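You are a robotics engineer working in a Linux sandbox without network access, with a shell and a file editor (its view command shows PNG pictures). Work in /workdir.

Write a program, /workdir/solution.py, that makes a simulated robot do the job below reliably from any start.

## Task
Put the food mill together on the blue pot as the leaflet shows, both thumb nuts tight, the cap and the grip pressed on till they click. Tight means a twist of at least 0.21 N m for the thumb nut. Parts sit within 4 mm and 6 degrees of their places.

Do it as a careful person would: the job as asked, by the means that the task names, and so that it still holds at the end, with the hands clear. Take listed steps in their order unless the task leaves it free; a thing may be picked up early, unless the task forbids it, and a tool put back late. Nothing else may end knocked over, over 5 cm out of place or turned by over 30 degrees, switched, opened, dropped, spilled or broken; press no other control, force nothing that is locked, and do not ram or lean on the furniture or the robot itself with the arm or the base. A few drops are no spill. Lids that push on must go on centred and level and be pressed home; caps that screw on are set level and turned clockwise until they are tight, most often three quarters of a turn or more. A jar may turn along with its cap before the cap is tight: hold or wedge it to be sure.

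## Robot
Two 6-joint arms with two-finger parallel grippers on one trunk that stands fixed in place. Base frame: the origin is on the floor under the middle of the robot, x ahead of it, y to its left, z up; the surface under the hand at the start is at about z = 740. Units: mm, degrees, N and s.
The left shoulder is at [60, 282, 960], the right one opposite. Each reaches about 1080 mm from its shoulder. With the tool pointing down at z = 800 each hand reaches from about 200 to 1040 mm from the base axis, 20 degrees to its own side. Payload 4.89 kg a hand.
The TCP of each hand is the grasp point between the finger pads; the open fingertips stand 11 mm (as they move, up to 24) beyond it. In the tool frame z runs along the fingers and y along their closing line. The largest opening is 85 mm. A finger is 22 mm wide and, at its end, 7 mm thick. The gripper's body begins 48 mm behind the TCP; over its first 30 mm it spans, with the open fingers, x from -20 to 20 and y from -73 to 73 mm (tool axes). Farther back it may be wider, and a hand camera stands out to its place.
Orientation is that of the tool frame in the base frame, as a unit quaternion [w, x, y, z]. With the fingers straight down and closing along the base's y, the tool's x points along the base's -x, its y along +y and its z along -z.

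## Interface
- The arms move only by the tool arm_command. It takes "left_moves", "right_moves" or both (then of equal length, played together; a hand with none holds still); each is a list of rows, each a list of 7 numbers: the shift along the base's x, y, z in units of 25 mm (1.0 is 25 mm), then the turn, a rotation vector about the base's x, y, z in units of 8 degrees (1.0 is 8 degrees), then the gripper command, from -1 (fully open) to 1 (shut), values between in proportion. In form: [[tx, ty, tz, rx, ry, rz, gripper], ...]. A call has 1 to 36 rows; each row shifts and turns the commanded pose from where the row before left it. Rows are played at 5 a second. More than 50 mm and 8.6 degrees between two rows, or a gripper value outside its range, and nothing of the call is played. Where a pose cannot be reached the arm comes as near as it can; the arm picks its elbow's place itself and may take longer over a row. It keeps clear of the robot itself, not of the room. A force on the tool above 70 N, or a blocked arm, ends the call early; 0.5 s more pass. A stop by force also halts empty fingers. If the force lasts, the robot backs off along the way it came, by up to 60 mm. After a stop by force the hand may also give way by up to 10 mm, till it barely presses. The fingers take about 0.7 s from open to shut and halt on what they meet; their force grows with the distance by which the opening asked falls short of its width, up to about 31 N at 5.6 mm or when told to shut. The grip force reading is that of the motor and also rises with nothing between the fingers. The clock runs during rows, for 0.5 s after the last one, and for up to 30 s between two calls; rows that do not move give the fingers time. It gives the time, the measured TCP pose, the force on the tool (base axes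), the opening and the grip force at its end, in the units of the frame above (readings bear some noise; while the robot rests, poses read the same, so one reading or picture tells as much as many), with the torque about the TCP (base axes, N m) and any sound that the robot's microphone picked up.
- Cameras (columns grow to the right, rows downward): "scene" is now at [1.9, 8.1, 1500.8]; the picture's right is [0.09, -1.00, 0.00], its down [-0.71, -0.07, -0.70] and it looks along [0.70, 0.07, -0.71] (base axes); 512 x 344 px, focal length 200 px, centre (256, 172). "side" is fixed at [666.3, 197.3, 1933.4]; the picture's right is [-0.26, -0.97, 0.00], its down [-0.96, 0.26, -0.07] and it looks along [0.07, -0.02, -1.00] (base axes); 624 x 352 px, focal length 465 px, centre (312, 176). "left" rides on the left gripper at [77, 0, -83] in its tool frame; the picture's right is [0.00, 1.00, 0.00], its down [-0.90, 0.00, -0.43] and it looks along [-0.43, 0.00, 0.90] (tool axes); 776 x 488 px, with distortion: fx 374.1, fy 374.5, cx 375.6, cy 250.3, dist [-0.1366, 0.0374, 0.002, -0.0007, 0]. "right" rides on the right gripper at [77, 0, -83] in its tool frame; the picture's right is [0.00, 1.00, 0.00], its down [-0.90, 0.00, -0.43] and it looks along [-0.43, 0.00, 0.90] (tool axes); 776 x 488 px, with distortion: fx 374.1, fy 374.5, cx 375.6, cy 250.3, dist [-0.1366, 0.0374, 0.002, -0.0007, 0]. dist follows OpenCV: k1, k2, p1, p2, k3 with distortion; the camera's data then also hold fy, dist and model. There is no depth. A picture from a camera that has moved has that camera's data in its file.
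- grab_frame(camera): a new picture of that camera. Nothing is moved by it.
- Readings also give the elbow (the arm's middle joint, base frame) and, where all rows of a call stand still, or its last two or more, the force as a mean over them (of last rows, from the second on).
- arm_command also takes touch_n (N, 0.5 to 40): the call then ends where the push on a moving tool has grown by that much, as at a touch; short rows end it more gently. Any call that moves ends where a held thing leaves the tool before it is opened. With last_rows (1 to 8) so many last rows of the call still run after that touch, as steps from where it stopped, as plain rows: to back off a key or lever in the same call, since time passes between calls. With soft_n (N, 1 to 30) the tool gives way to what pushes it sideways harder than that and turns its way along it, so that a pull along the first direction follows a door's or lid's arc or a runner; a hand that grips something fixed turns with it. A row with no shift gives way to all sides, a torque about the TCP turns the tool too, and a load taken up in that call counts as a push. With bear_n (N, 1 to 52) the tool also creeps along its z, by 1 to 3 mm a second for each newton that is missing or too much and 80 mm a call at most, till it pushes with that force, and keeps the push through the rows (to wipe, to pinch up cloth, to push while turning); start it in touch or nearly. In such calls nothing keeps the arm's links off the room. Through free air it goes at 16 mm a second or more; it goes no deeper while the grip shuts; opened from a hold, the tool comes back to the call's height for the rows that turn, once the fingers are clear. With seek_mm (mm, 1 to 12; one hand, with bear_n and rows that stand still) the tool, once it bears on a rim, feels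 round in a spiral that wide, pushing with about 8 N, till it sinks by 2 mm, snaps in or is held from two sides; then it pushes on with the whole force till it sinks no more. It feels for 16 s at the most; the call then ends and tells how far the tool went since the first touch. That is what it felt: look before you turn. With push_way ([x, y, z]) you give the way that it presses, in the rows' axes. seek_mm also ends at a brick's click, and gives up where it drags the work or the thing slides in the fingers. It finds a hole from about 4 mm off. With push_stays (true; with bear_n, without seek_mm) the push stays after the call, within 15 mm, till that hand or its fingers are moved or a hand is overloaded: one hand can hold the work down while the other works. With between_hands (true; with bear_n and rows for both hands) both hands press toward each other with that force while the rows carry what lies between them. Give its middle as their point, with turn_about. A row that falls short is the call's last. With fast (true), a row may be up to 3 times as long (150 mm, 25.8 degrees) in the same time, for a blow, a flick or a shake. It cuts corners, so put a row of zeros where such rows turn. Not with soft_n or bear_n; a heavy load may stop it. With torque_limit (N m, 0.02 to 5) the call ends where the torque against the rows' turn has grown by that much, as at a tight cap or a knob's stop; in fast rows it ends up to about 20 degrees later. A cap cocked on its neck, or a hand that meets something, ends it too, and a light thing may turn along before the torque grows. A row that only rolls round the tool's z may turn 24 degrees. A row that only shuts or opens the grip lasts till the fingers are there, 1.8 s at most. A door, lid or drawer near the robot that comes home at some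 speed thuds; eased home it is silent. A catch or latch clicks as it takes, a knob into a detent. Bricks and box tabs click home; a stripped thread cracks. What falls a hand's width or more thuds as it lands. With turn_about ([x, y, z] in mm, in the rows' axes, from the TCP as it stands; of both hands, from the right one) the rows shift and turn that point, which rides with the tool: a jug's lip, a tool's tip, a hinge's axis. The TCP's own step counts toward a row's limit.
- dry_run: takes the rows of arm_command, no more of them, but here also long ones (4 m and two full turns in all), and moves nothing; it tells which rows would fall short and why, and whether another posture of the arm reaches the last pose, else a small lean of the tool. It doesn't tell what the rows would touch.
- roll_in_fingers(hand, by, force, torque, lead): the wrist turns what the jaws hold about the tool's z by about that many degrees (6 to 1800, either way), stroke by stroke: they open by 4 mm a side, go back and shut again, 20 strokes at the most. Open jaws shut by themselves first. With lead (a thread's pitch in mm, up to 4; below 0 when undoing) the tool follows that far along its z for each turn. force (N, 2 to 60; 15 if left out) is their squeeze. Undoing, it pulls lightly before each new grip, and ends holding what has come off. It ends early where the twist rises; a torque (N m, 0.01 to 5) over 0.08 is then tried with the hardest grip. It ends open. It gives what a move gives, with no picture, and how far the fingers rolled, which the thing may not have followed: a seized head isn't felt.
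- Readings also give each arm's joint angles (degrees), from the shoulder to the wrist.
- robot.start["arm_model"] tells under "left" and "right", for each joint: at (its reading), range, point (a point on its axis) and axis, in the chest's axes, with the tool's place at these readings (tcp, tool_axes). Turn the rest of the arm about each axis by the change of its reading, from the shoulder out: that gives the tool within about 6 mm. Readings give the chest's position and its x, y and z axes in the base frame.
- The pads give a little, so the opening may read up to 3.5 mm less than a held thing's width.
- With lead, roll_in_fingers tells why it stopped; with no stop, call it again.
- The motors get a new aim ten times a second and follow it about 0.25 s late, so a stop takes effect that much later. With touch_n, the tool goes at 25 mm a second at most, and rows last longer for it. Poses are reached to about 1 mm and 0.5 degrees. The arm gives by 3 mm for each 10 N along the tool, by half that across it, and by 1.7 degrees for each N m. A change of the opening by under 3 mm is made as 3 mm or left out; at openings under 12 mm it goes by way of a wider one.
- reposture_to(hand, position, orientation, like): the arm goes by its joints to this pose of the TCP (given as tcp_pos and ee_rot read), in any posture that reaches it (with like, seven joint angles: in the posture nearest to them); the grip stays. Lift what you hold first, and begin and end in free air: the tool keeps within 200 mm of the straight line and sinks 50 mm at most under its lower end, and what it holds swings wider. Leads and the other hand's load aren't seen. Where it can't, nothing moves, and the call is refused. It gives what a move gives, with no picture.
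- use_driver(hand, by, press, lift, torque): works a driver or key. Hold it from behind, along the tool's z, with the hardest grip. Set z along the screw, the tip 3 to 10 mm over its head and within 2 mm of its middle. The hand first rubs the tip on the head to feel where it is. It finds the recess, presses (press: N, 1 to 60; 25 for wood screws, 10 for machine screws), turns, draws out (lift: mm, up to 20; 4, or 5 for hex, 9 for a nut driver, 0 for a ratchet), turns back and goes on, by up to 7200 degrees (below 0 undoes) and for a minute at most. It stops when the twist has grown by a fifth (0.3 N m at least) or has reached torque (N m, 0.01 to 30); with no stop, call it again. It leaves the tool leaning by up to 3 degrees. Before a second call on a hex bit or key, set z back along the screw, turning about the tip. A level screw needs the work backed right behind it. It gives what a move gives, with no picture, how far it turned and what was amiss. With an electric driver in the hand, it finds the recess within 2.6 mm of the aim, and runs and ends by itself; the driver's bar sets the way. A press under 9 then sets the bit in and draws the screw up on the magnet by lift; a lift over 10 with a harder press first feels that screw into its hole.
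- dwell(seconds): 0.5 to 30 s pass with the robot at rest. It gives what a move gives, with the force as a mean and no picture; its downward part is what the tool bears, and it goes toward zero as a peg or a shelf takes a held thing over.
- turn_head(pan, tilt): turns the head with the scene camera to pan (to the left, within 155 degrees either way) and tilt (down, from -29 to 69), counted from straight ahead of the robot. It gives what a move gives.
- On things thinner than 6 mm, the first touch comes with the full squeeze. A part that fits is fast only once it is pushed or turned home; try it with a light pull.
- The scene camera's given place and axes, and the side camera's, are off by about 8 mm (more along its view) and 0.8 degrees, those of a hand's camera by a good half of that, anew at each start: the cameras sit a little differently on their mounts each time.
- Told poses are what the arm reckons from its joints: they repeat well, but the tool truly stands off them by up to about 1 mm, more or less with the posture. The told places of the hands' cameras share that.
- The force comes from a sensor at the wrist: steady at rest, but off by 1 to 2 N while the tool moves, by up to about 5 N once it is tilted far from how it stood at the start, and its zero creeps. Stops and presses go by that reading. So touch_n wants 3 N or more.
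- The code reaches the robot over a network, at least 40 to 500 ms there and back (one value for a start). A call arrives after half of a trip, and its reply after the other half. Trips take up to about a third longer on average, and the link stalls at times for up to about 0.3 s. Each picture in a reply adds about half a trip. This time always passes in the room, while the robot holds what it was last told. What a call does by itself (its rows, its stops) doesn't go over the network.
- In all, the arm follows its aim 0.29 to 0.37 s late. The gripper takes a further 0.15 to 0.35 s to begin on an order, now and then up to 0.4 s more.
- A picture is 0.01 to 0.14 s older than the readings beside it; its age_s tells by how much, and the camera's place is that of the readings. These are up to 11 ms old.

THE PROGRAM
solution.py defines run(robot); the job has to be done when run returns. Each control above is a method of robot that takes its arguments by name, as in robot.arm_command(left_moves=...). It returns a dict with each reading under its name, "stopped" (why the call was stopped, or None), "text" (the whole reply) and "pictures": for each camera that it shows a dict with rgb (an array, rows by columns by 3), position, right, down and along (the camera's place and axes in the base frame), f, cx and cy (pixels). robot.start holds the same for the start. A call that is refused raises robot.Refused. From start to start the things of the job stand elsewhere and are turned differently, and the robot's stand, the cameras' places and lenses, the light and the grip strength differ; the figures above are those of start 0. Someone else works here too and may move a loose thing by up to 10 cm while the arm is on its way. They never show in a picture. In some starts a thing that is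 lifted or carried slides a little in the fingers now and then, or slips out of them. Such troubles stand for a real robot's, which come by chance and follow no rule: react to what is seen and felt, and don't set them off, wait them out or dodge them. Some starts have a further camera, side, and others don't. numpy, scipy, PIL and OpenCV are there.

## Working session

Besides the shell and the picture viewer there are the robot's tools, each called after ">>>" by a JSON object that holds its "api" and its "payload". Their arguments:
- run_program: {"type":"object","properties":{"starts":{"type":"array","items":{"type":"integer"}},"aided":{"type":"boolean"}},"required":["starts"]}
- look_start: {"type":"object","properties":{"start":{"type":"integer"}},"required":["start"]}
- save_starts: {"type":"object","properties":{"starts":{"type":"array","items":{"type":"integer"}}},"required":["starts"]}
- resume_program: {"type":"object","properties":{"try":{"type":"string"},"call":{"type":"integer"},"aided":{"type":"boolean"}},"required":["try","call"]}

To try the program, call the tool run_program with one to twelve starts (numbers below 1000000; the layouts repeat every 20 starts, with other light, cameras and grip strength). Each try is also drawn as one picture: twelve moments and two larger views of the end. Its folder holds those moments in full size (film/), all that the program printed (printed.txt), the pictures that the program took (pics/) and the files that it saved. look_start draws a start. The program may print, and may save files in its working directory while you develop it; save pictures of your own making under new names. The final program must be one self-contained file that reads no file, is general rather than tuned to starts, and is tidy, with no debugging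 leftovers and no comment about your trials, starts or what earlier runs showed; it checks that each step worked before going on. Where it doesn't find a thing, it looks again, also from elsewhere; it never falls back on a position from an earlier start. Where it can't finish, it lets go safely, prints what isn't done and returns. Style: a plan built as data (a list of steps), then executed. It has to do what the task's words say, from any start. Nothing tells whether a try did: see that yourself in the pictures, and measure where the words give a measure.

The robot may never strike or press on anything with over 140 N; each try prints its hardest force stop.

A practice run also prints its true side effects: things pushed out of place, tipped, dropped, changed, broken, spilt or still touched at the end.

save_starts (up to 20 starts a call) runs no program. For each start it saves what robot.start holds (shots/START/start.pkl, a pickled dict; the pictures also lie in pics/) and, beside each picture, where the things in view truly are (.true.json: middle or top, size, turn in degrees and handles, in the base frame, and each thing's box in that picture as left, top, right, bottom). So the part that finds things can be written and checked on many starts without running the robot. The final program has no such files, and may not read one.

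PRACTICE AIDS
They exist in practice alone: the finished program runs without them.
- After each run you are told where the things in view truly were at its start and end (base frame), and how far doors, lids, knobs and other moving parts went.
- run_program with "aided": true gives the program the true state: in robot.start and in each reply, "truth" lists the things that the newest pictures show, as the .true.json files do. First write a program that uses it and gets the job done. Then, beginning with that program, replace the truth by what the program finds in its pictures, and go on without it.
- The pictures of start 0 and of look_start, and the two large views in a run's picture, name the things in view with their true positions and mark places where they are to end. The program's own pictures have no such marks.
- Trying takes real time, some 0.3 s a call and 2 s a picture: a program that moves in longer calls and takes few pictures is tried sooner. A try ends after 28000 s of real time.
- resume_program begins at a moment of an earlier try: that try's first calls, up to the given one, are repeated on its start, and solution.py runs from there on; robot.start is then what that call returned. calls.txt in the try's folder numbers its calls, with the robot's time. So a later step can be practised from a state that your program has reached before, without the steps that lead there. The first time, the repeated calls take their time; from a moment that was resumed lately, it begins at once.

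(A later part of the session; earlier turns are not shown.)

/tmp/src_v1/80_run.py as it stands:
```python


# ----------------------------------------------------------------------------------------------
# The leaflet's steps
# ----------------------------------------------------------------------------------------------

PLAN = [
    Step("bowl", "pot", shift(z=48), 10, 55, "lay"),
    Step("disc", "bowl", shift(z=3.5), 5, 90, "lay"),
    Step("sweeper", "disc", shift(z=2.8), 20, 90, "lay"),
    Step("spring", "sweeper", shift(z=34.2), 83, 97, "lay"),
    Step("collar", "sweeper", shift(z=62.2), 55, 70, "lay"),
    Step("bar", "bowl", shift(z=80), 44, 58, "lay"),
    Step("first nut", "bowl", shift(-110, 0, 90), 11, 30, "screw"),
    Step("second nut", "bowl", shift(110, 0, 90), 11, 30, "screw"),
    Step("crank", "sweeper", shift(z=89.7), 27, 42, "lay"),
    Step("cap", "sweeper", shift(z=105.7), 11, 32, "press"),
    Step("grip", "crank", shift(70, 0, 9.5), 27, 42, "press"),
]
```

```bash
cd /workdir; cat src/70_work.py src/80_run.py
```

```text
# ----------------------------------------------------------------------------------------------
# The work at the table
# ----------------------------------------------------------------------------------------------

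class Seat(NamedTuple):
    """Where a part belongs, and three heights above that place."""
    onto: str
    place: np.ndarray   # in the frame of the part that it goes onto
    rest: float         # where its weight alone leaves it
    entry: float        # where it first meets the mill
    clear: float        # from where the camera sees past it


SEATS = {
    "bowl": Seat("pot", shift(z=48.5), 0, 36, 55),
    "disc": Seat("bowl", shift(z=3.5), 0, 8, 90),
    "sweeper": Seat("disc", shift(z=2.8), 0, 20, 90),
    "spring": Seat("sweeper", shift(z=34.2), 0, 83, 97),
    "collar": Seat("sweeper", shift(z=62.2), 0, 55, 72),
    "bar": Seat("bowl", shift(z=80), 0, 44, 58),
    "first nut": Seat("bowl", shift(-110, 0, 90), 6.3, 11, 33),
    "second nut": Seat("bowl", shift(110, 0, 90), 6.3, 11, 33),
    "crank": Seat("sweeper", shift(z=89.7), 0, 27, 44),
    "cap": Seat("sweeper", shift(z=105.7), 4, 11, 32),
    "grip": Seat("crank", shift(70, 0, 9.5), 4, 27, 46),
}
SURVEY = (      # x, y, z and yaw of the left hand; the right hand takes the mirror image
    (570, 420, 1100, 0), (770, 480, 1100, 25), (770, 230, 1090, -25), (590, 170, 1100, 0))
SECOND_SURVEY = ((680, 560, 1040, 40), (800, 380, 1040, 70), (720, 150, 1040, -70), (540, 260, 1040, -30))
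AREA = (440, -560), (1150, 900)
TWIST, PITCH = 0.32, 1.0    # to what torque the nuts are tightened, in N m, and their thread


class Bench:
    """The two hands, what they know of the things, and what they can do with them."""

    def __init__(self, robot):
        self.robot = robot
        self.left, self.right = self.hands = [Hand(robot, "left"), Hand(robot, "right")]
        self.named = {name: Thing(name) for name in ("leaflet", "pot", *SEATS)}
        self.things = list(self.named.values())
        self.pot, self.bowl = self.named["pot"], self.named["bowl"]
        self.mill = [self.pot]      # what has been put together so far
        self.table = None           # the sides of an area that is surely on the table

    def of_kind(self, *kinds):
        return [thing for thing in self.things if thing.kind in kinds]

    def seat(self, part):
        return self.named[SEATS[part.name].onto].pose @ SEATS[part.name].place

    # Looking

    def tour(self, stations):
        """Pictures of the whole table from high above it."""
        views = []
        for hand in self.hands:
            for x, y, z, yaw in stations:
                self.travel(hand, tool_at(x, y * hand.side, z, yaw * hand.side), OPEN)
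                views.append(hand.look())
        return views

    def circle(self, hand, pose, yaws):
        """Pictures of a place from several sides."""
        views = []
        for yaw in yaws:
            self.travel(hand, hand.drawn_in(tool_at(*pose[:2, 3], 1000, yaw)), OPEN)
            views.append(hand.look())
        return views

    def survey(self):
        """Finds all things, and how the cameras sit."""
        views, leaflet = [], self.named["leaflet"]
        for stations in (SURVEY, SECOND_SURVEY):
            views += self.tour(stations)
            for hand in self.hands:
                seat_camera(hand, [view for view in views if view.hand is hand])
            for thing in self.things:
                thing.pose, thing.lost = None, True
            Chart(views, *AREA, 4.0).find(self.of_kind("pot", "bowl", "bar"), self.things)
            calibrate(self.hands, views, leaflet.others(self.things), (10, 6, 4, 2.5, 1.5))
            coarse = Chart(views, AREA[0], np.add(AREA[1], 250), 8.0)
            coarse.find_leaflet(leaflet)
            self.table = coarse.table_sides(25.0)
            for cell, size in ((3.0, 60), (2.0, 0)):
                wanted = [thing for thing in self.things[1:] if thing.lost and thing.span > size]
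                Chart(views, *AREA, cell).find(wanted, self.things, every_rest=stations is SECOND_SURVEY)
            calibrate(self.hands, views, leaflet.others(self.things), (2.5, 1.5))
            if not (missing := [thing.name for thing in self.things if thing.lost]):
                return
        raise Setback("not found: " + ", ".join(missing))

    def look_for(self, thing):
        """Finds a lost thing: around its last place first, then all over the table."""
        hand, last = self.left if thing.pose[1, 3] > 0 else self.right, thing.pose[:2, 3]
        views = self.circle(hand, thing.pose, (-60, 0, 60))
        Chart(views, last - 220, last + 220, 2.0).find([thing], self.things, every_rest=True)
        for stations in (SURVEY, SECOND_SURVEY):
            if thing.lost:
                views += self.tour(stations)
                Chart(views, *AREA, 2.0).find([thing], self.things, every_rest=True)
        if thing.lost:
            raise Setback(f"the {thing.name} is nowhere to be seen")

    def confirm(self, thing, view):
        """Refines the place of a thing from a close view."""
        merit, pose = thing.sighting(thing.pose, [view], self.things)
        if merit < SURE:
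            thing.lost = True
            raise Setback(f"the {thing.name} is not where it was")
        thing.pose = pose

    def look_at_load(self, hand, view):
        """Measures how the load sits in the fingers."""
        load, pose = hand.load, view.tool @ hand.hold
        about, slack = (pose, (2, 2, 2, 2, 2, 3)) if load.kind in RIMS else (view.tool, (1, 0.3, 2, 0.5, 2, 0.5))
        pose, support = fit(load.solids, pose, [view], slack, about=about)
        if support < 0.45:
            raise Setback(f"the {load.name} has shifted in the fingers")
        hand.hold = inv(view.tool) @ pose

    def follow(self, part, views, slack, screens=()):
        """Refits a part of the mill; what sits on it goes along."""
        pose, support = fit(part.solids, part.pose, views, slack, [*part.screens(self.things, part.pose), *screens])
        if support < SURE:
            raise Setback(f"the {part.name} is not in its place")
        self.shift_part(part, pose)

    def shift_part(self, part, pose):
        for rider in self.mill[1:]:
            if SEATS[rider.name].onto == part.name:
                self.shift_part(rider, pose @ inv(part.pose) @ rider.pose)
        part.pose = pose

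    def inspect(self):
        """Two views of the mill, in which the pot and the bowl are found anew."""
        views = self.circle(self.left, self.pot.pose, (-45, 45))
        self.pot.pose = fit(self.pot.solids, self.pot.pose, views, (1.5, 1.5, 0, 0, 0, 1.5),
                            self.pot.screens(self.things, self.pot.pose))[0]
        self.follow(self.bowl, views, (3, 3, 0.5, 0, 0, 3))
        return views

    def check(self, part, height=0.0):
        """Makes sure that a part sits in its place, or so much above it."""
        views, yaw = self.inspect(), 3 * (part.kind in SYMMETRY)
        pose, support = fit(part.solids, part.pose, views, (1.5, 1.5, 3, 1.5, 1.5, yaw),
                            part.screens(self.things, part.pose))
        miss = offset(raised(self.seat(part), height), pose)
        if support < SURE or (np.abs(miss) > (4, 4, 2, 4, 4, 6)).any():
            raise Setback(f"the {part.name} does not sit right")
        part.pose = nudged(raised(self.seat(part), height), miss * (1, 1, 0, 0, 0, 1))
        return miss

    # Moving

    def space(self, *without):
        return Space([(thing, thing.pose) for thing in self.things if thing not in without and thing.pose is not None])

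    def travel(self, hand, goal, opening=None):
        """Takes a hand through free air, once the other one is out of its way."""
        for other in self.hands:
            if other is not hand and apart(other.aim, other.home) > 20:
                self.go(other, other.home)
        hand.opening = hand.opening if opening is None else opening
        self.go(hand, goal)

    def go(self, hand, goal):
        path = self.space(hand.load).way(hand, goal, 40.0 if hand.load is None else 25.0)
        if path is None:
            raise Setback("no clear way")
        hand.play(path)

    def reach_for(self, thing, hand, grasp):
        """Brings the open fingers around a thing."""
        self.travel(hand, thing.pose @ grasp.tool @ HOVER, grasp.opening)
        self.confirm(thing, hand.look())
        tool = thing.pose @ grasp.tool
        hand.move(tool @ shift(z=-55))
        hand.aim = hand.pose
        if hand.move(tool, pace=5, touch_n=6):
            raise Setback(f"the fingers met something at the {thing.name}")

    def take(self, thing, hand, grasp):
        self.reach_for(thing, hand, grasp)
        hand.set_fingers(0.0)
        if abs(hand.width - grasp.width + 1) > 4 or hand.width < 1.0:
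            raise Setback(f"the fingers missed the {thing.name}")
        hand.load, hand.hold = thing, inv(grasp.tool)

    def back_off(self, hand):
        hand.move(hand.drawn_in(hand.aim @ HOVER), pace=15)

    def let_go(self, hand):
        load, hand.load = hand.load, None
        hand.set_fingers(min(round(hand.width) + 18.0, OPEN))
        self.back_off(hand)

    def set_down(self, hand, goal):
        """Lowers the load onto the table at a pose, and lets go of it."""
        tool = goal @ inv(hand.hold)
        self.travel(hand, hand.drawn_in(raised(tool, 60)))
        hand.feel_to(raised(tool, -5), near=12)
        hand.load.pose = goal
        self.let_go(hand)

    def ferry(self, thing, carry):
        self.take(thing, carry.hand, carry.grasp)
        self.back_off(carry.hand)
        self.set_down(carry.hand, carry.goal)

    def drag(self, thing, goal, grasps):
        """Slides a thing to a pose without lifting it."""
        space, hand = self.space(thing), self.left
        rated = [(min(merit, space.comfort(hand, goal @ grasp.tool, grasp)), grasp)
                 for merit, _, grasp in space.takes(thing.pose, grasps, [hand])]
        merit, grasp = max(rated, key=lambda pair: pair[0], default=(-1, None))
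        if merit < 0:
            raise Setback(f"no hold on the {thing.name}")
        before = thing.pose
        self.take(thing, hand, grasp)
        hand.play(between(hand.aim, goal @ grasp.tool, 5.0, hand.hold))
        self.let_go(hand)
        thing.pose = goal

    def recover(self):
        """Empties the hands and takes them up. A load goes back to where it came from."""
        for hand in self.hands:
            load = hand.load
            if load is not None:
                load.lost = True
                if hand.width < 1.0:
                    load.pose, hand.load = hand.pose @ hand.hold, None
                else:
                    hand.move(hand.drawn_in(raised(hand.aim, 110)), pace=10)
                    self.set_down(hand, load.pose)
            if hand.pose[2, 3] < 990:
                if hand.width < hand.opening - 3 or hand.opening == 0:
                    hand.set_fingers(min(hand.width + 18.0, OPEN))
                self.back_off(hand)

    # Getting ready

    def planned(self, pot):
        """Where the parts of the mill will be for a pose of the pot."""
        poses = {"pot": pot}
        for name, seat in SEATS.items():
            built = self.named[name] in self.mill
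            poses[name] = self.named[name].pose if built else poses[seat.onto] @ seat.place
        return poses

    def router(self, part, pot):
        poses = self.planned(pot)
        standing = [(other, other.pose) for other in part.others(self.things)]
        coming = [(other, poses[other.name]) for other in (self.pot, self.bowl) if other is not part]
        seats = [poses[part.name] @ turn(z=yaw) for yaw in range(0, 360, SYMMETRY.get(part.kind, 30))]
        return Router(part, self.hands, Space(standing), Space(standing + coming), self.table, seats,
                      SEATS[part.name].clear)

    def site(self):
        """The least change of the pot's pose after which the left hand reaches every seat."""
        fixed = Space([(thing, thing.pose) for thing in self.of_kind("leaflet", "bowl", "sweeper")])
        holds = {name: shift(z=seat.clear) @ grasps_of(self.named[name])[0].tool
                 for name, seat in SEATS.items() if name != "bowl"}
        changes = itertools.product(range(-150, 151, 10), range(-150, 151, 10), range(-20, 21, 10))
        for x, y, yaw in sorted(changes, key=lambda c: math.hypot(c[0], c[1], 1.2 * c[2])):
            poses = self.planned(nudged(self.pot.pose, np.array([x, y, 0, 0, 0, yaw])))
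            if self.left.stretch([poses[name] @ tool for name, tool in holds.items()]).max() < STRETCH - 6:
                mill = np.vstack([apply(poses[thing.name], thing.cloud) for thing in (self.pot, self.bowl)])
                if fixed.tree.query(mill)[0].min() > 10:
                    return poses["pot"]
        raise Setback("no place for the pot within reach")

    def put_aside(self, part, pot):
        if part.lost:
            return self.look_for(part)
        route = self.router(part, pot).shortest(least_stops=1)
        if route is None:
            raise Setback(f"no way to take the {part.name} aside")
        self.ferry(part, route[0])

    def make_room(self):
        """Takes parts aside that the mill would cover or shut in, and draws the pot within reach."""
        pot = self.pot
        if pot.lost:
            self.look_for(pot)
        pot.pose = pot.pose @ turn(z=180 * (pot.pose[0, 1] < 0))     # its y points away from the robot
        site = self.site()
        mill = Space([(pot, pose) for pose in between(site, pot.pose, 15.0)]
                     + [(pot, site), (self.bowl, self.planned(site)["bowl"])])
        for part in self.things[3:]:
            for _ in range(3):
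                room = mill.room(apply(part.pose, part.cloud))
                if part.lost or room < 15 or room < 60 and not self.router(part, site).straight(part.pose):
                    self.put_aside(part, site)
        if np.abs(offset(pot.pose, site)).max() > 1:
            self.drag(pot, site, grasps_of(pot))
            pot.lost = True
            self.look_for(pot)
            pot.pose = pot.pose @ turn(z=180 * (pot.pose[0, 1] < 0))

    # Putting together

    def bring(self, part):
        """Fetches a part, over stops on the table if need be, to above its seat."""
        for _ in range(6):
            route = self.router(part, self.pot.pose).shortest()
            if route is None:
                around = Space([(part, part.pose)])
                loose = {other: around.room(apply(other.pose, other.cloud))
                         for other in self.things[1:] if other is not part and other not in self.mill}
                if not loose or min(loose.values()) > 50:
                    break
                self.put_aside(min(loose, key=loose.get), self.pot.pose)
            elif len(route) > 1:
                self.ferry(part, route[0])
            else:
                hand, grasp, seat = route[0]
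                self.take(part, hand, grasp)
                self.back_off(hand)
                self.travel(hand, raised(seat, SEATS[part.name].clear) @ grasp.tool)
                same = inv(seat) @ self.seat(part)      # a turn that leaves the part as it is
                hand.hold, part.pose = hand.hold @ same, part.pose @ same
                return
        raise Setback(f"no way to bring the {part.name} to its place")

    def line_up(self, part):
        """Looks at the load and at the mill. Returns the pose of the tool with the load seated."""
        hand, base, guide = self.left, self.mill[:2][-1], self.named[SEATS[part.name].onto]
        view = hand.look()
        self.look_at_load(hand, view)
        held = [(part.solids, view.tool @ hand.hold)]
        self.follow(base, [view], (3, 3, 0.5, 0, 0, 1.5), held)
        if guide is not base:
            self.follow(guide, [view], (0.7, 0.7, 0, 0.3, 0.3, 2 * (guide.kind in SYMMETRY)), held)
        return self.seat(part) @ inv(hand.hold)

    def lower(self, part):
        """Lowers the load till it rests; where it lands on a rim, it feels for the hole."""
        hand, seat, tool = self.left, SEATS[part.name], self.line_up(part)
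        hand.move(raised(tool, seat.entry + 6), pace=5, touch_n=8)
        hand.aim, goal = hand.pose, raised(tool, seat.rest - 3)
        for _ in range(3):
            hand.move(goal, pace=2, touch_n=5)
            if hand.aim[2, 3] - goal[2, 3] < 5.5:
                return
            hand.play([hand.aim] * 2, bear_n=8, seek_mm=4)
            goal = raised(hand.aim, min(goal[2, 3] - hand.aim[2, 3], -1))
        raise Setback(f"the {part.name} does not go on")

    def place(self, name):
        part = self.named[name]
        if part.lost:
            self.look_for(part)
        self.bring(part)
        self.lower(part)
        part.pose = raised(self.seat(part), SEATS[name].rest)
        self.mill.append(part)
        self.let_go(self.left)
        self.check(part, SEATS[name].rest)

    def tighten(self, name):
        nut, hand = self.named[name], self.left
        takes = self.space(nut, self.named["bar"], self.bowl).takes(nut.pose, grasps_of(nut), [hand])
        if not takes:
            raise Setback(f"no hold on the {name}")
        self.reach_for(nut, hand, takes[0][2])
        for _ in range(5):
            hand.read(self.robot.roll_in_fingers(hand=hand.name, by=1800, torque=TWIST, lead=PITCH))
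            hand.aim, hand.opening = hand.pose, hand.width
            if hand.reply["stopped"]:
                break
        tight = "twist" in (hand.reply["stopped"] or "")
        self.back_off(hand)
        nut.pose = self.seat(nut)
        self.check(nut)
        if not tight:
            raise Setback(f"the {name} does not get tight")

    def press(self, name):
        part, hand = self.named[name], self.left
        tool = tool_at(*apply(part.pose, [0, 0, part.cloud[:, 2].max() + tip_reach(0.0)]))
        self.travel(hand, raised(tool, 20), 0.0)
        hand.aim = hand.pose
        hand.feel_to(raised(tool, -6), near=12)
        for force in (10, 20, 30, 40, 50):
            hand.play([hand.aim] * 8, bear_n=force)
            if "click" in hand.reply["text"]:
                break
        self.back_off(hand)
        part.pose = self.seat(part)
        self.check(part)

    def true_up(self):
        """Centres the mill on the pot, with its lugs over the handles."""
        bar = self.named["bar"]
        grasps = [grasp._replace(tool=shift(-55) @ grasp.tool) for grasp in grasps_of(bar)]
        for _ in range(4):
            goal = self.seat(self.bowl)
            if apart(goal, self.bowl.pose) < 2 and abs(offset(goal, self.bowl.pose)[5]) < 2:
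                return
            self.drag(bar, goal @ inv(self.bowl.pose) @ bar.pose, grasps)
            self.shift_part(self.bowl, goal)
            bar.pose = self.seat(bar)
            self.inspect()
        raise Setback("the bowl does not stay centred on the pot")

    def stand_clear(self):
        for hand in self.hands:
            self.go(hand, hand.home)


# ----------------------------------------------------------------------------------------------
# The plan
# ----------------------------------------------------------------------------------------------

PLAN = [
    ("survey",),
    ("make_room",),
    ("place", "bowl"),
    ("place", "disc"),
    ("place", "sweeper"),
    ("place", "spring"),
    ("place", "collar"),
    ("place", "bar"),
    ("place", "first nut"),
    ("tighten", "first nut"),
    ("place", "second nut"),
    ("tighten", "second nut"),
    ("place", "crank"),
    ("place", "cap"),
    ("press", "cap"),
    ("place", "grip"),
    ("press", "grip"),
    ("true_up",),
    ("stand_clear",),
]
TRIES = 6


def carry_out(bench, action, *parts):
    """Tries a step until it works. Returns None, or what went wrong the last time."""
    trouble = None
    for _ in range(TRIES):
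        try:
            if trouble:
                bench.recover()
            return getattr(bench, action)(*parts)
        except (Setback, bench.robot.Refused) as setback:
            trouble = str(setback)
    return trouble


def run(robot):
    bench = Bench(robot)
    for number, step in enumerate(PLAN):
        if trouble := carry_out(bench, *step):
            carry_out(bench, "recover")
            carry_out(bench, "stand_clear")
            print(f"Stopped, as {trouble}. Not done:", "; ".join(map(" ".join, PLAN[number:-1])))
            return
    print("The food mill is put together.")
```

```bash
cd /workdir; for f in dev/mk.py dev/x_log.py dev/x_run.py dev/build.sh dev/lg.sh dev/simplan.py dev/ld.py dev/mont.py; do echo "#### $f"; cat $f; done; ls runs; ls runs/013_start0 | head -80
```

```text
#### dev/mk.py
# usage: mk.py [checkpoint.pkl ['hook code']] -> solution.py = src + harness (+ embedded checkpoint)
import sys, glob, pickle, ast
t = open('/workdir/dev/x_run.py').read()
ck = sys.argv[1] if len(sys.argv) > 1 and sys.argv[1] != '-' else None
t = t.replace('STATE = %s', 'STATE = %r' % (ck and (int(ck.split('_')[-1][:-4]), open(ck, 'rb').read()),))
if len(sys.argv) > 2: t = t.replace('#HOOK', sys.argv[2])
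s = ''.join(open(f).read() for f in sorted(glob.glob('/workdir/src/*.py'))) + open('/workdir/dev/x_log.py').read() + t
ast.parse(s); open('/workdir/solution.py', 'w').write(s); print(s.count('\n'), 'lines')
#### dev/x_log.py


# ---- dev harness
import pickle, time, os, traceback, re
np.set_printoptions(precision=1, suppress=True, linewidth=220)
LOGF = open('log.txt', 'w')
def log(*a): print(*a, file=LOGF, flush=True)
SHORT = {'blue enamel pot': 'pot', 'food mill bowl': 'bowl', 'sieve disc': 'disc', 'spiral sweeper': 'sweeper', 'coil spring': 'spring', 'white collar': 'collar',
         'cross bar': 'bar', 'red crank': 'crank', 'thumb nut': 'nut', 'wooden grip': 'grip', 'red cap': 'cap', 'leaflet': 'leaflet'}
def pp(P): return '(%.1f %.1f %.1f y%.1f l%.1f)' % (*P[:3, 3], heading(P), lean(P)) if P is not None else 'None'
class Spy:
    def __init__(s, robot): s.r = robot; s.n = 0; s.start = robot.start; s.Refused = robot.Refused; s.truth = []; s.about = None; s.last = {}
    def __getattr__(s, name):
        def call(**kw):
            try: o = getattr(s.r, name)(**kw)
            except s.r.Refused as e: s.n += 1; log(s.n, 'REFUSED', name, e); raise
            s.n += 1
            if name == 'grab_frame':
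                s.truth = o.get('truth', [])
                for t in s.truth:
                    n = SHORT.get(t['name'], t['name']); c = np.array(t['centre']); old = s.last.setdefault(n, [])
                    if n != s.about and len(old) >= 1 + (n == 'nut') and min(np.linalg.norm(c - x) for x in old) > 8: log('   MOVED', n, old[-1], c, 't', t['tilt'])
                    if not old or min(np.linalg.norm(c - x) for x in old) > 1: old.append(c)
                log(s.n, 'look', kw['camera'], ' '.join('%s%s y%s t%s' % (SHORT.get(t['name']), t['centre'], t['yaw'], t['tilt']) for t in s.truth if s.about and SHORT.get(t['name']) == s.about))
                return o
            h = kw.get('hand') or ('left' if 'left_moves' in kw else 'right')
            rows = np.array(kw.get(h + '_moves', np.zeros((1, 7)))); opts = {k: v for k, v in kw.items() if not k.endswith('_moves') and k != 'hand'}
            said = [l for l in o['text'].split('\n') if not l.startswith(('left_', 'right_', 'time_s', 'chest', 'head', 'truth', 'stops so far')) and l.strip() and 'joints allow' not in l]
            said = [re.sub(r'; the commanded pose.*| \((left|right) hand\)', '', l).replace('the force on the tool changed by as much as was asked', 'TOUCH').replace('stopped in row', 'row') for l in said]
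            log(s.n, 't%.0f' % o['time_s'], name if name != 'arm_command' else '', h[0], len(rows), str(np.round(rows[:, :3].sum(0) * 25).astype(int)).replace('  ', ' '), ' '.join('%s=%s' % i for i in opts.items()), '->', np.array(o[h + '_tcp_pos']), 'F', np.array(o[h + '_wrist_force']),
                'T', ' '.join('%.2f' % x for x in o[h + '_wrist_torque']), 'w', o[h + '_width'], '|'.join(said)[:420])
            return o
        return call
_fit = fit
def fit(solids, pose, views, slack, screens=(), about=None):
    out, sup = _fit(solids, pose, views, slack, screens, about)
    if len(views) <= 3 and VERBOSE:
        name = next((k for k, v in SHAPES.items() if v is solids), '?')
        log('    fit', name, pp(out), 'moved', offset(pose, out), 'sup %.2f' % sup)
    return out, sup
VERBOSE = True
def spy_on(cls, *names):
    for name in names:
        def wrapper(self, *a, _f=getattr(cls, name), _n=name, **k):
            t = next((x.name if isinstance(x, Thing) else x for x in a if isinstance(x, (Thing, str))), None)
            if t is not None: self.robot.about = t.split()[-1]
            g = next((x for x in a if isinstance(x, Grasp)), None)
            if _n in TOP: save(self, _n + (t or ''))
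            log('==', _n, t or '', 'tilt %.0f' % g.tilt if g else ''); t0 = time.process_time()
            try: r = _f(self, *a, **k)
            except Setback as e:
                if not hasattr(e, 'seen'): log('== SETBACK in', _n, ':', e); e.seen = 1
                raise
            if r is not None and not isinstance(r, list): log('==', _n, '->', pp(r) if np.shape(r) == (4, 4) else r)
            if _n in ('look_for', 'survey'): log('== found', {x.name: pp(x.pose) for x in self.things if t in (None, x.name)}, 'cpu %.0f' % (time.process_time() - t0))
            return r
        setattr(cls, name, wrapper)
TOP = ('make_room', 'place', 'tighten', 'press', 'true_up', 'recover', 'lower')
def state(b):
    return dict(poses={t.name: t.pose for t in b.things}, lost=[t.name for t in b.things if t.lost], mill=[t.name for t in b.mill], table=b.table,
                hands={h.name: (h.mount, h.aim, h.opening, h.load and h.load.name, h.hold) for h in b.hands})
def save(b, tag):
    pickle.dump(state(b), open('ck_%s_%d.pkl' % (tag.replace(' ', ''), b.robot.n), 'wb'))
def restore(b, f):
    d = pickle.loads(f[1]); b.robot.n = f[0]
    for t in b.things: t.pose = d['poses'][t.name]; t.lost = t.name in d.get('lost', [])
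    b.mill = [b.named[n] for n in d['mill']]; b.table = d['table']
    for h in b.hands:
        h.mount, h.aim, h.opening, load, h.hold = d['hands'][h.name]; h.load = load and b.named[load]
_find = Chart.find
def quiet_find(self, wanted, things, every_rest=False):
    global VERBOSE
    VERBOSE = False; _s = Thing.sighting; seen = []
    def sighting(t, *a):
        r = _s(t, *a); seen.append((r[0], t.name, r[1])); return r
    Thing.sighting = sighting
    try: _find(self, wanted, things, every_rest)
    finally: VERBOSE = True; Thing.sighting = _s
    if len(wanted) == 1: log('    sightings', *['%.2f%s' % (m, pp(p)) for m, n, p in sorted(seen, key=lambda x: -x[0])[:3]])
Chart.find = quiet_find
spy_on(Bench, 'survey', 'make_room', 'take', 'set_down', 'drag', 'look_for', 'line_up', 'lower', 'place', 'tighten', 'press', 'true_up', 'check', 'recover')
#### dev/x_run.py

STATE = %s
FROM, TO = None, None
def prepare(b): pass
#HOOK
def run(robot):
    b = Bench(Spy(robot)); plan = PLAN
    try:
        if STATE:
            restore(b, STATE); prepare(b)
            for h in b.hands: h.aim = h.pose
        for step in PLAN[PLAN.index(FROM) if FROM else 0:PLAN.index(TO) if TO else None]:
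            if trouble := carry_out(b, *step):
                log('#### FAILED', step, trouble); print('FAILED', step, trouble); carry_out(b, 'recover'); carry_out(b, 'stand_clear'); break
        else: log('#### DONE'); save(b, 'end')
    except Exception:
        log(traceback.format_exc()); print('CRASH')
#### dev/build.sh
#!/bin/bash
# usage: dev/build.sh [extra files]  -> solution.py
cd /workdir && cat src/*.py "$@" > solution.py && python3 -c "import ast;ast.parse(open('solution.py').read())" && wc -l solution.py
#### dev/lg.sh
#!/bin/bash
# filtered log: drops plain moves
grep -v -E "^[0-9]+ t[0-9]+  [lr] [0-9]+ \[[^]]*\]  -> .* w [0-9.]+ $" "$1" | sed -E 's/ T [-0-9. ]+ w/ w/; s/  +/ /g; s/\[ /[/g' | cut -c1-${2:-170}
#### dev/simplan.py
# offline planning test on the 20 layouts, with truth
exec(open('/workdir/dev/ld.py').read())
import time
class FakeRobot:
    def __init__(s,k): s.start=pickle.load(open(f'/workdir/shots/{k}/start.pkl','rb'))
def layout(k):
    T={}
    for f in glob.glob(f'/workdir/shots/{k}/pics/*.true.json'):
        for t in json.load(open(f))['things']:
            n=NAMES.get(t['name'])
            if n is None: continue
            P=true_pose(t)
            if n=='nut': n='first nut' if 'first nut' not in T or apart(T['first nut'],P)<5 else 'second nut'
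            if n=='pot' and heading(P)>0: P=P@turn(z=180)
            T[n]=P
    for f in RECS+RECS7:
        if int(f.split('start')[1].split('/')[0])%20==k: T['leaflet']=pickle.load(open(f.replace('rec.pkl','det.pkl'),'rb'))[1]['leaflet']
    return T
def bench(k,seed=0):
    b=Bench(FakeRobot(k)); T=layout(k); rng=np.random.default_rng(seed+k)
    for n,t in b.named.items(): t.pose=T[n]; t.lost=False
    g=b.named['grip']; c=apply(g.pose,[0,0,23]); g.pose=shift(*c[:2])@turn(z=rng.uniform(0,360))@shift(-23)@g.rests[0]
    b.table=pickle.load(open('/workdir/dev/tables.pkl','rb'))[k]
    for h in b.hands: h.aim=h.home
    return b
def fake(b,out):
    """Replaces the robot by bookkeeping."""
    def play(self,poses,opening=None,**o):
        self.opening=self.opening if opening is None else opening
        path=[self.aim,*poses]
        for p,q in zip(path,path[1:]):
            d=offset(p,q); assert np.linalg.norm(d[:3])<50 and np.linalg.norm(d[3:])<8.6,d
        if self.spare(np.array(poses)).min()<-7: out.append('REACH%.0f'%self.spare(np.array(poses)).min())
        self.aim=self.pose=poses[-1]; self.width=self.opening or self.w
    Hand.play=play; Hand.look=lambda s:None
    Bench.confirm=lambda *a:None; Bench.look_for=lambda s,t:setattr(t,'lost',False); Bench.look_at_load=lambda *a:None
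    def take(self,thing,hand,grasp):
        hand.w=grasp.width; out.append(thing.name[:3]+':'+hand.name[0].upper()+('%.0f'%grasp.tilt if grasp.tilt>1 else '')); TAKE(self,thing,hand,grasp)
    Bench.take=take
TAKE=Bench.take
if __name__=='__main__':
  for k in eval(sys.argv[1]):
    b=bench(k,int(sys.argv[2]) if len(sys.argv)>2 else 0); out=[f'{k}:']; fake(b,out); t0=time.time(); p0=b.named['pot'].pose
    try: b.make_room()
    except Setback as e: out.append('FAIL '+str(e))
    d=offset(p0,b.named['pot'].pose); out.append('[%.0f %.0f %.0f]'%(d[0],d[1],d[5]))
    for name in SEATS:
        t=b.named[name]; t1=time.time()
        if len(sys.argv)>3 and len(t.rests)>1:
            r=t.rests[min(int(sys.argv[3]),len(t.rests)-1)]; c=apply(t.pose,t.middle); P=turn(z=np.random.default_rng(k).uniform(0,360))@r; t.pose=shift(*(c-apply(P,t.middle))[:2])@P
        try:
            b.bring(t); b.left.move(b.seat(t)@inv(b.left.hold)); t.pose=b.seat(t); b.let_go(b.left)
        except Setback as e:
            out.append('FAIL:'+name+('' if 'no way to bring' in str(e) else ' '+str(e))); t.pose=b.planned(b.pot.pose)[name]
            for h in b.hands: h.load=None; h.aim=h.home
        b.mill.append(t)
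        try: b.circle(b.left,b.pot.pose,(-45,45))
        except Setback as e: out.append('INSP '+str(e))
        if time.time()-t1>8: out.append('(%ds)'%(time.time()-t1))
    print(' '.join(out),'%ds'%(time.time()-t0),flush=True)
#### dev/ld.py
import glob, pickle, json, sys, types, os
import numpy as np
np.set_printoptions(precision=2, suppress=True, linewidth=200)
sys.path.insert(0, '/workdir/dev')
import dv
exec(''.join(open(f).read() for f in sorted(glob.glob('/workdir/src/*.py'))))
NOM = shift(77, 0, -83.7) @ np.array([[0, -.9024, -.4309, 0], [1, 0, 0, 0], [0, -.4309, .9024, 0], [0, 0, 0, 1]])
NOM[:3, :3] = Rotation.from_matrix(NOM[:3, :3]).as_matrix()
class FH:
    def __init__(s, name, mount): s.name = name; s.told_mount = mount.copy(); s.mount = mount.copy()
def told_mount0(h):
    d = pickle.load(open('/workdir/shots/0/start.pkl', 'rb'))
    T = shift(*d[h + '_tcp_pos']); T[:3, :3] = Rotation.from_matrix(np.array(d['arm_model'][h]['tool_axes']).T).as_matrix()
    return inv(T) @ picture_pose(d['pictures'][h])
NAMES = {'blue enamel pot': 'pot', 'food mill bowl': 'bowl', 'sieve disc': 'disc', 'spiral sweeper': 'sweeper', 'coil spring': 'spring', 'white collar': 'collar',
         'cross bar': 'bar', 'red crank': 'crank', 'thumb nut': 'nut', 'wooden grip': 'grip', 'red cap': 'cap', 'leaflet': 'leaflet'}
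def true_pose(t):
    n = NAMES[t['name']]; c = t['centre']
    if n == 'grip' and t['tilt'] > 45:
        return None
    P = shift(*c) @ turn(z=t['yaw']) @ shift(z=-t['size'][2] / 2)
    if abs(P[2, 3] - 740) < 1.1: P[2, 3] = 740
    if n == 'bowl': P = P @ shift(y=45)
    if n == 'crank': P = P @ shift(x=-35)
    return P
def draw(view, items, box=None, s=3):
    im = cv2.resize(view.image.clip(0, 255).astype(np.uint8), None, fx=s, fy=s, interpolation=cv2.INTER_CUBIC)
    allp = []
    for solids, pose, *scr in items:
        t = Trace(solids, pose, view, scr[0] if scr else []); px, _ = t.project(pose); allp.append(px)
        for p, w in zip(px, t.weights): cv2.circle(im, tuple(((p + .5) * s * 16 - 8).astype(int)), 14, (0, 255, 0) if w > .9 else (255, 0, 255), -1, cv2.LINE_AA, 4)
    if box == 'auto':
        a = np.vstack(allp); box = np.r_[a.min(0) - 8, a.max(0) + 8].clip(0, None) if len(a) else None
    if box is not None: b = (np.array(box) * s).astype(int); im = im[b[1]:b[3], b[0]:b[2]]
    return im
RECS = sorted(glob.glob('/workdir/runs/00[56]_*/rec.pkl'), key=lambda f: int(f.split('start')[1].split('/')[0]))
def true_pose(t):
    n = NAMES[t['name']]; c = t['centre']
    if n == 'grip' and t['tilt'] > 45:
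        return shift(*c) @ turn(z=t['yaw']) @ turn(y=-t['tilt']) @ shift(z=-23)
    P = shift(*c) @ turn(z=t['yaw']) @ shift(z=-t['size'][2] / 2)
    if abs(P[2, 3] - 740) < 1.1: P[2, 3] = 740
    if n == 'bowl': P = P @ shift(y=45)
    if n == 'crank': P = P @ shift(x=-35)
    if n == 'leaflet': P = shift(c[0], c[1], 740) @ turn(z=t['yaw']) @ shift(y=-92)
    return P
def load_rec(f):
    r = pickle.load(open(f, 'rb'))
    hands = {h: FH(h, TOLD_MOUNT) for h in ('left', 'right')}
    views = [View(x['pic'], hands[x['hand']], 85.2) for x in r]
    truth = {}
    for x in r[:8]:
        for t in x['truth']:
            n = NAMES[t['name']]
            if n == 'nut':
                if 'nut' in truth and apart(truth['nut'], true_pose(t)) > 5: n = 'nut2'
            truth[n] = true_pose(t)
    return hands, views, truth

RECS7 = sorted(glob.glob('/workdir/runs/007_*/rec.pkl'))
class Th:
    def __init__(s,n,p): s.name=n; s.solids=SHAPES[n.rstrip('2')]; s.pose=p.copy()
    def may_hide(s,o): return s is not o and s.name in('pot','bowl','sweeper') and apart(s.pose,o.pose)<300
#### dev/mont.py
import sys
from PIL import Image, ImageDraw
import argparse
ap=argparse.ArgumentParser(); ap.add_argument('out'); ap.add_argument('files',nargs='+'); ap.add_argument('-c',type=int,default=2); ap.add_argument('-s',type=float,default=1); ap.add_argument('-r',action='store_true'); ap.add_argument('--crop',default=None)
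a=ap.parse_args()
ims=[]
for f in a.files:
    im=Image.open(f).convert('RGB')
    if a.crop: im=im.crop(tuple(map(int,a.crop.split(','))))
    if a.r: im=im.rotate(180)
    im=im.resize((int(im.width*a.s),int(im.height*a.s)),Image.LANCZOS if a.s<1 else Image.BICUBIC)
    ImageDraw.Draw(im).text((3,3),'/'.join(f.split('/')[-3:]),fill=(255,255,0))
    ims.append(im)
w=max(i.width for i in ims);h=max(i.height for i in ims)
W=Image.new('RGB',(w*a.c,h*((len(ims)+a.c-1)//a.c)))
for k,im in enumerate(ims): W.paste(im,((k%a.c)*w,(k//a.c)*h))
W.save(a.out)
002_start0
003_start0
004_start0
005_start0
005_start21
006_start105
006_start126
006_start147
006_start168
006_start189
006_start210
006_start231
006_start252
006_start273
006_start42
006_start63
006_start84
007_start294
007_start315
007_start336
007_start357
007_start378
007_start399
007_start404
007_start406
007_start408
007_start411
007_start417
007_start418
008_start0
009_start0
010_start0
011_start0
012_start0
013_start0
calls.txt
ck_lowercap_244.pkl
ck_lowercap_260.pkl
ck_lowercap_276.pkl
ck_lowercap_292.pkl
ck_lowercap_308.pkl
ck_lowercap_326.pkl
ck_lowercrank_228.pkl
ck_placecap_237.pkl
ck_placecap_253.pkl
ck_placecap_269.pkl
ck_placecap_285.pkl
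ck_placecap_301.pkl
ck_placecap_319.pkl
ck_placecrank_196.pkl
ck_placecrank_213.pkl
ck_recover_210.pkl
ck_recover_211.pkl
ck_recover_253.pkl
ck_recover_269.pkl
ck_recover_285.pkl
ck_recover_301.pkl
ck_recover_319.pkl
ck_recover_335.pkl
film
film.png
log.txt
pics
printed.txt
solution.py
```

```bash
cd /workdir; ls runs/002_start0/pics; ls runs/013_start0/film; ls runs/013_start0/pics | tail -20; sed -n '/^23[0-9] /,/^25[3] /p' runs/013_start0/log.txt | head -60 | cut -c1-220
```

```text
000_left.json
000_left.png
000_right.json
000_right.png
000_scene.json
000_scene.png
000_side.json
000_side.png
003_right.json
003_right.png
006_right.json
006_right.png
008_right.json
008_right.png
010_right.json
010_right.png
013_right.json
013_right.png
015_right.json
015_right.png
017_right.json
017_right.png
00_761s.png
01_803s.png
02_803s.png
03_847s.png
04_892s.png
05_892s.png
06_939s.png
07_939s.png
08_989s.png
09_1042s.png
10_1042s.png
11_1042s.png
347_left.json
347_left.png
349_left.json
349_left.png
351_left.json
351_left.png
358_left.json
358_left.png
366_left.json
366_left.png
368_left.json
368_left.png
370_left.json
370_left.png
376_left.json
376_left.png
382_left.json
382_left.png
384_left.json
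384_left.png
230 t854  l 3 [ 0 -2 -11] touch_n=8 -> [801.9 222.3 942.8] F [-0.4 -0.2 -0.1] T 0.03 -0.05 0.03 w 24.1 
231 t859  l 19 [ 0  1 -36] touch_n=5 -> [802.2 222.7 910.9] F [-0.1 -0.1  0.4] T 0.01 -0.05 0.03 w 24.1 row 19: TOUCH
232 t860  l 3 [0 0 0]  -> [802.2 222.7 910.9] F [-0.4 -0.7  0.2] T 0.08 -0.06 0.02 w 42.0 
233 t862  l 5 [-1 -1 70]  -> [801.1 221.6 980.5] F [-0.3  0.2 -0.3] T -0.03 -0.04 0.00 w 42.0 
== check crank 
234 t867  l 17 [-3 5 19]  -> [797.7 226.2 999.5] F [-0.3 -0.3 -0.2] T 0.04 -0.04 -0.01 w 85.2 
235 look left crank[801.0, 188.0, 901.0] y-92.0 t5
236 t870  l 12 [0 0 1]  -> [ 797.8  226.6 1000.9] F [ 0.   0.  -0.1] T 0.00 0.01 0.00 w 85.2 
237 look left crank[801.0, 188.0, 901.0] y-92.0 t5
    fit pot (799.4 226.1 740.0 y-90.3 l0.0) moved [ 1.5 -0.2  0.   0.   0.  -0.8] sup 0.61
    fit bowl (802.0 224.4 788.3 y-94.2 l0.0) moved [-0.6  0.5 -0.3  0.   0.  -0. ] sup 0.90
    fit crank (802.5 224.4 884.5 y-92.5 l3.2) moved [ 1.  -0.   0.1  3.1 -0.5 -0.8] sup 0.89
== check -> [ 1.  -0.   0.1  3.1 -0.5 -0.8]
== place cap 
== take cap tilt 0
238 t874  l 11 [-239 -328 -164]  -> [ 557.8 -101.8  836.7] F [ 0.  -0.4  0.1] T 0.07 0.02 0.02 w 42.0 
239 look left cap[558.0, -102.0, 749.0] y-36.0 t0
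    fit cap (557.6 -101.1 740.0 y-0.9 l0.0) moved [-0.6  0.3  0.   0.   0.  -0.9] sup 0.88
240 t875  l 1 [ 0  0 -15]  -> [ 557.8 -101.2  822.1] F [ 0.2  0.  -0.1] T -0.01 0.05 0.02 w 42.0 
241 t878  l 12 [ 0  0 -55] touch_n=6 -> [ 558.1 -101.5  767.5] F [-0.2  0.   0.2] T 0.00 -0.03 0.04 w 42.0 
242 t880  l 3 [0 0 0]  -> [ 558.  -101.5  767.3] F [ 0.1 -0.4  0.2] T 0.05 0.02 0.02 w 22.0 
243 t882  l 5 [ 0 0 70]  -> [ 557.9 -101.2  837.2] F [-0.1 -0.1 -0.3] T 0.02 -0.03 -0.01 w 22.0 
244 t888  l 23 [244 325 122]  -> [801.  223.8 959.3] F [ 0.  -0.5 -0.1] T 0.06 -0.01 0.00 w 22.0 
== lower cap 
== line_up cap 
245 look left cap[801.0, 223.0, 942.0] y-8.0 t0
    fit cap (800.4 223.9 932.4 y-92.0 l0.2) moved [-0.2 -0.1  0.2 -0.   0.1  0. ] sup 0.88
    fit bowl (801.8 224.2 788.6 y-94.4 l0.0) moved [-0.2 -0.2  0.2  0.   0.  -0.2] sup 0.94
    fit sweeper (801.3 224.3 794.9 y-91.9 l0.1) moved [-0.1  0.  -0.   0.1  0.1  0. ] sup 0.88
== line_up -> (801.6 224.1 927.1 y178.1 l179.8)
246 t889  l 3 [ 1  0 -15] touch_n=8 -> [802.1 223.5 944.2] F [ 0.  -0.3  0.3] T 0.03 0.01 0.01 w 22.0 
247 t892  l 9 [ -1  1 -16] touch_n=5 -> [801.5 224.1 929.9] F [-0.3 -0.5  0.6] T 0.02 -0.05 0.00 w 22.0 row 9: TOUCH
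248 t894  l 3 [0 0 0]  -> [801.5 224.1 930. ] F [-0.4 -0.2  0.2] T 0.02 -0.05 0.00 w 40.0 
249 t896  l 5 [ 0 0 70]  -> [800.9 224.2 999.8] F [-0.4  0.2 -0.6] T -0.02 -0.05 -0.01 w 40.0 
== check cap 
250 t898  l 6 [-2 2 0]  -> [799.2 225.8 999.5] F [-0.5 -0.1 -0.1] T 0.01 -0.07 0.00 w 84.8 
251 look left cap[802.0, 224.0, 912.0] y-8.0 t1
252 t901  l 12 [1 0 1]  -> [ 800.8  226.1 1000.3] F [-0.2 -0.2  0.1] T 0.03 -0.02 0.02 w 84.8 
253 look left cap[802.0, 224.0, 912.0] y-8.0 t1
```

View /workdir/runs/013_start0/film.png

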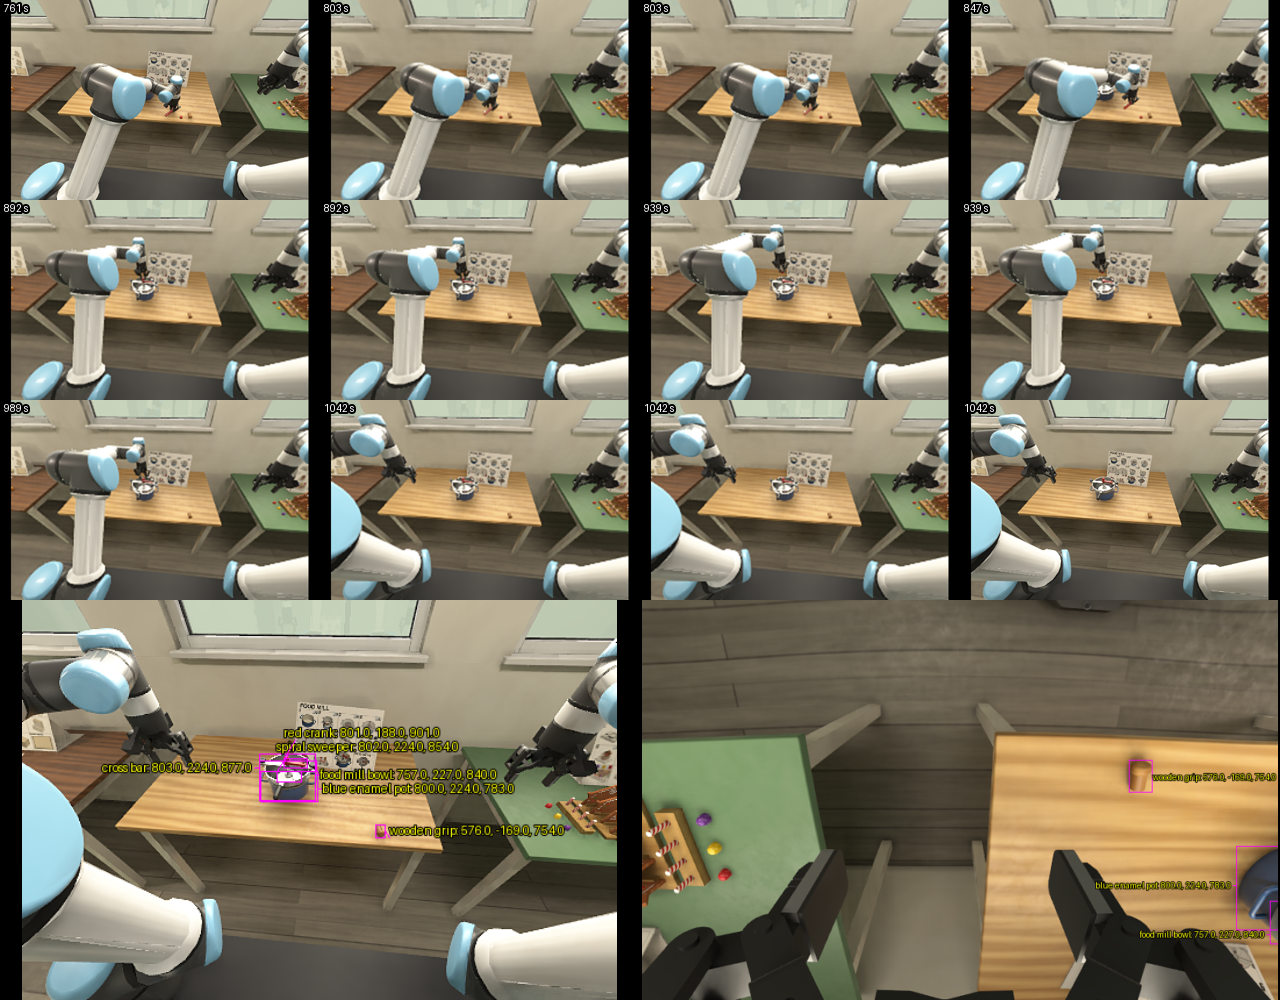

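```bash
cd /workdir; python3 dev/mont.py pics/lf.png runs/002_start0/pics/0{06,08,10,13,15,17}_right.png -c 2 -s 0.8; ls pics | head -50
```

```text
lf.png
m.png
```

View /workdir/pics/lf.png

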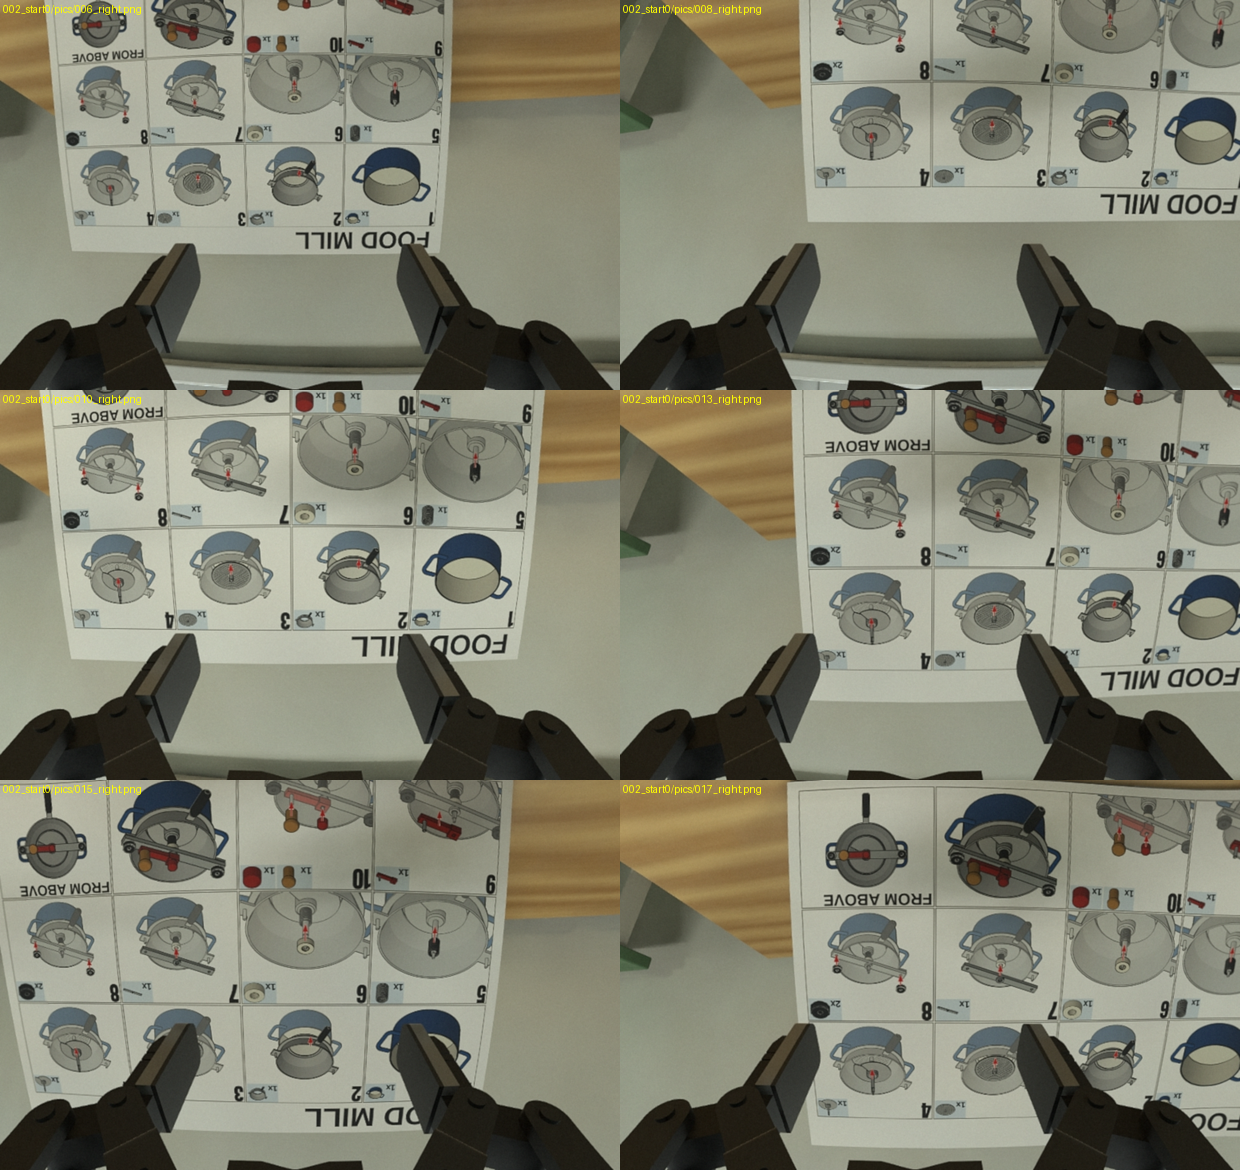

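```bash
cd /workdir; sed -i 's/"cap": Seat("sweeper", shift(z=105.7), 4, 11, 32)/"cap": Seat("sweeper", shift(z=105.7), 1, 11, 32)/; s/"grip": Seat("crank", shift(70, 0, 9.5), 4, 27, 46)/"grip": Seat("crank", shift(70, 0, 9.5), 1, 27, 46)/' src/70_work.py
python3 dev/mk.py runs/013_start0/ck_recover_253.pkl 'FROM=("press","cap")
def prepare(b): b.named["cap"].pose = raised(b.seat(b.named["cap"]), 1)
'; sed -n '250,256p' runs/013_start0/calls.txt | cut -c1-200; grep -n "^253\|^ *253" runs/013_start0/calls.txt | cut -c1-200; head -5 runs/013_start0/calls.txt | cut -c1-200
```

```text
1731 lines
250 897.7 s arm_command
251 897.9 s grab_frame
252 901.1 s arm_command
253 901.3 s grab_frame
254 904.1 s arm_command
255 904.3 s grab_frame
256 905.4 s arm_command
253:253 901.3 s grab_frame
1 1.6 s arm_command
2 1.7 s grab_frame
3 3.8 s arm_command
4 4.0 s grab_frame
5 6.2 s arm_command
```

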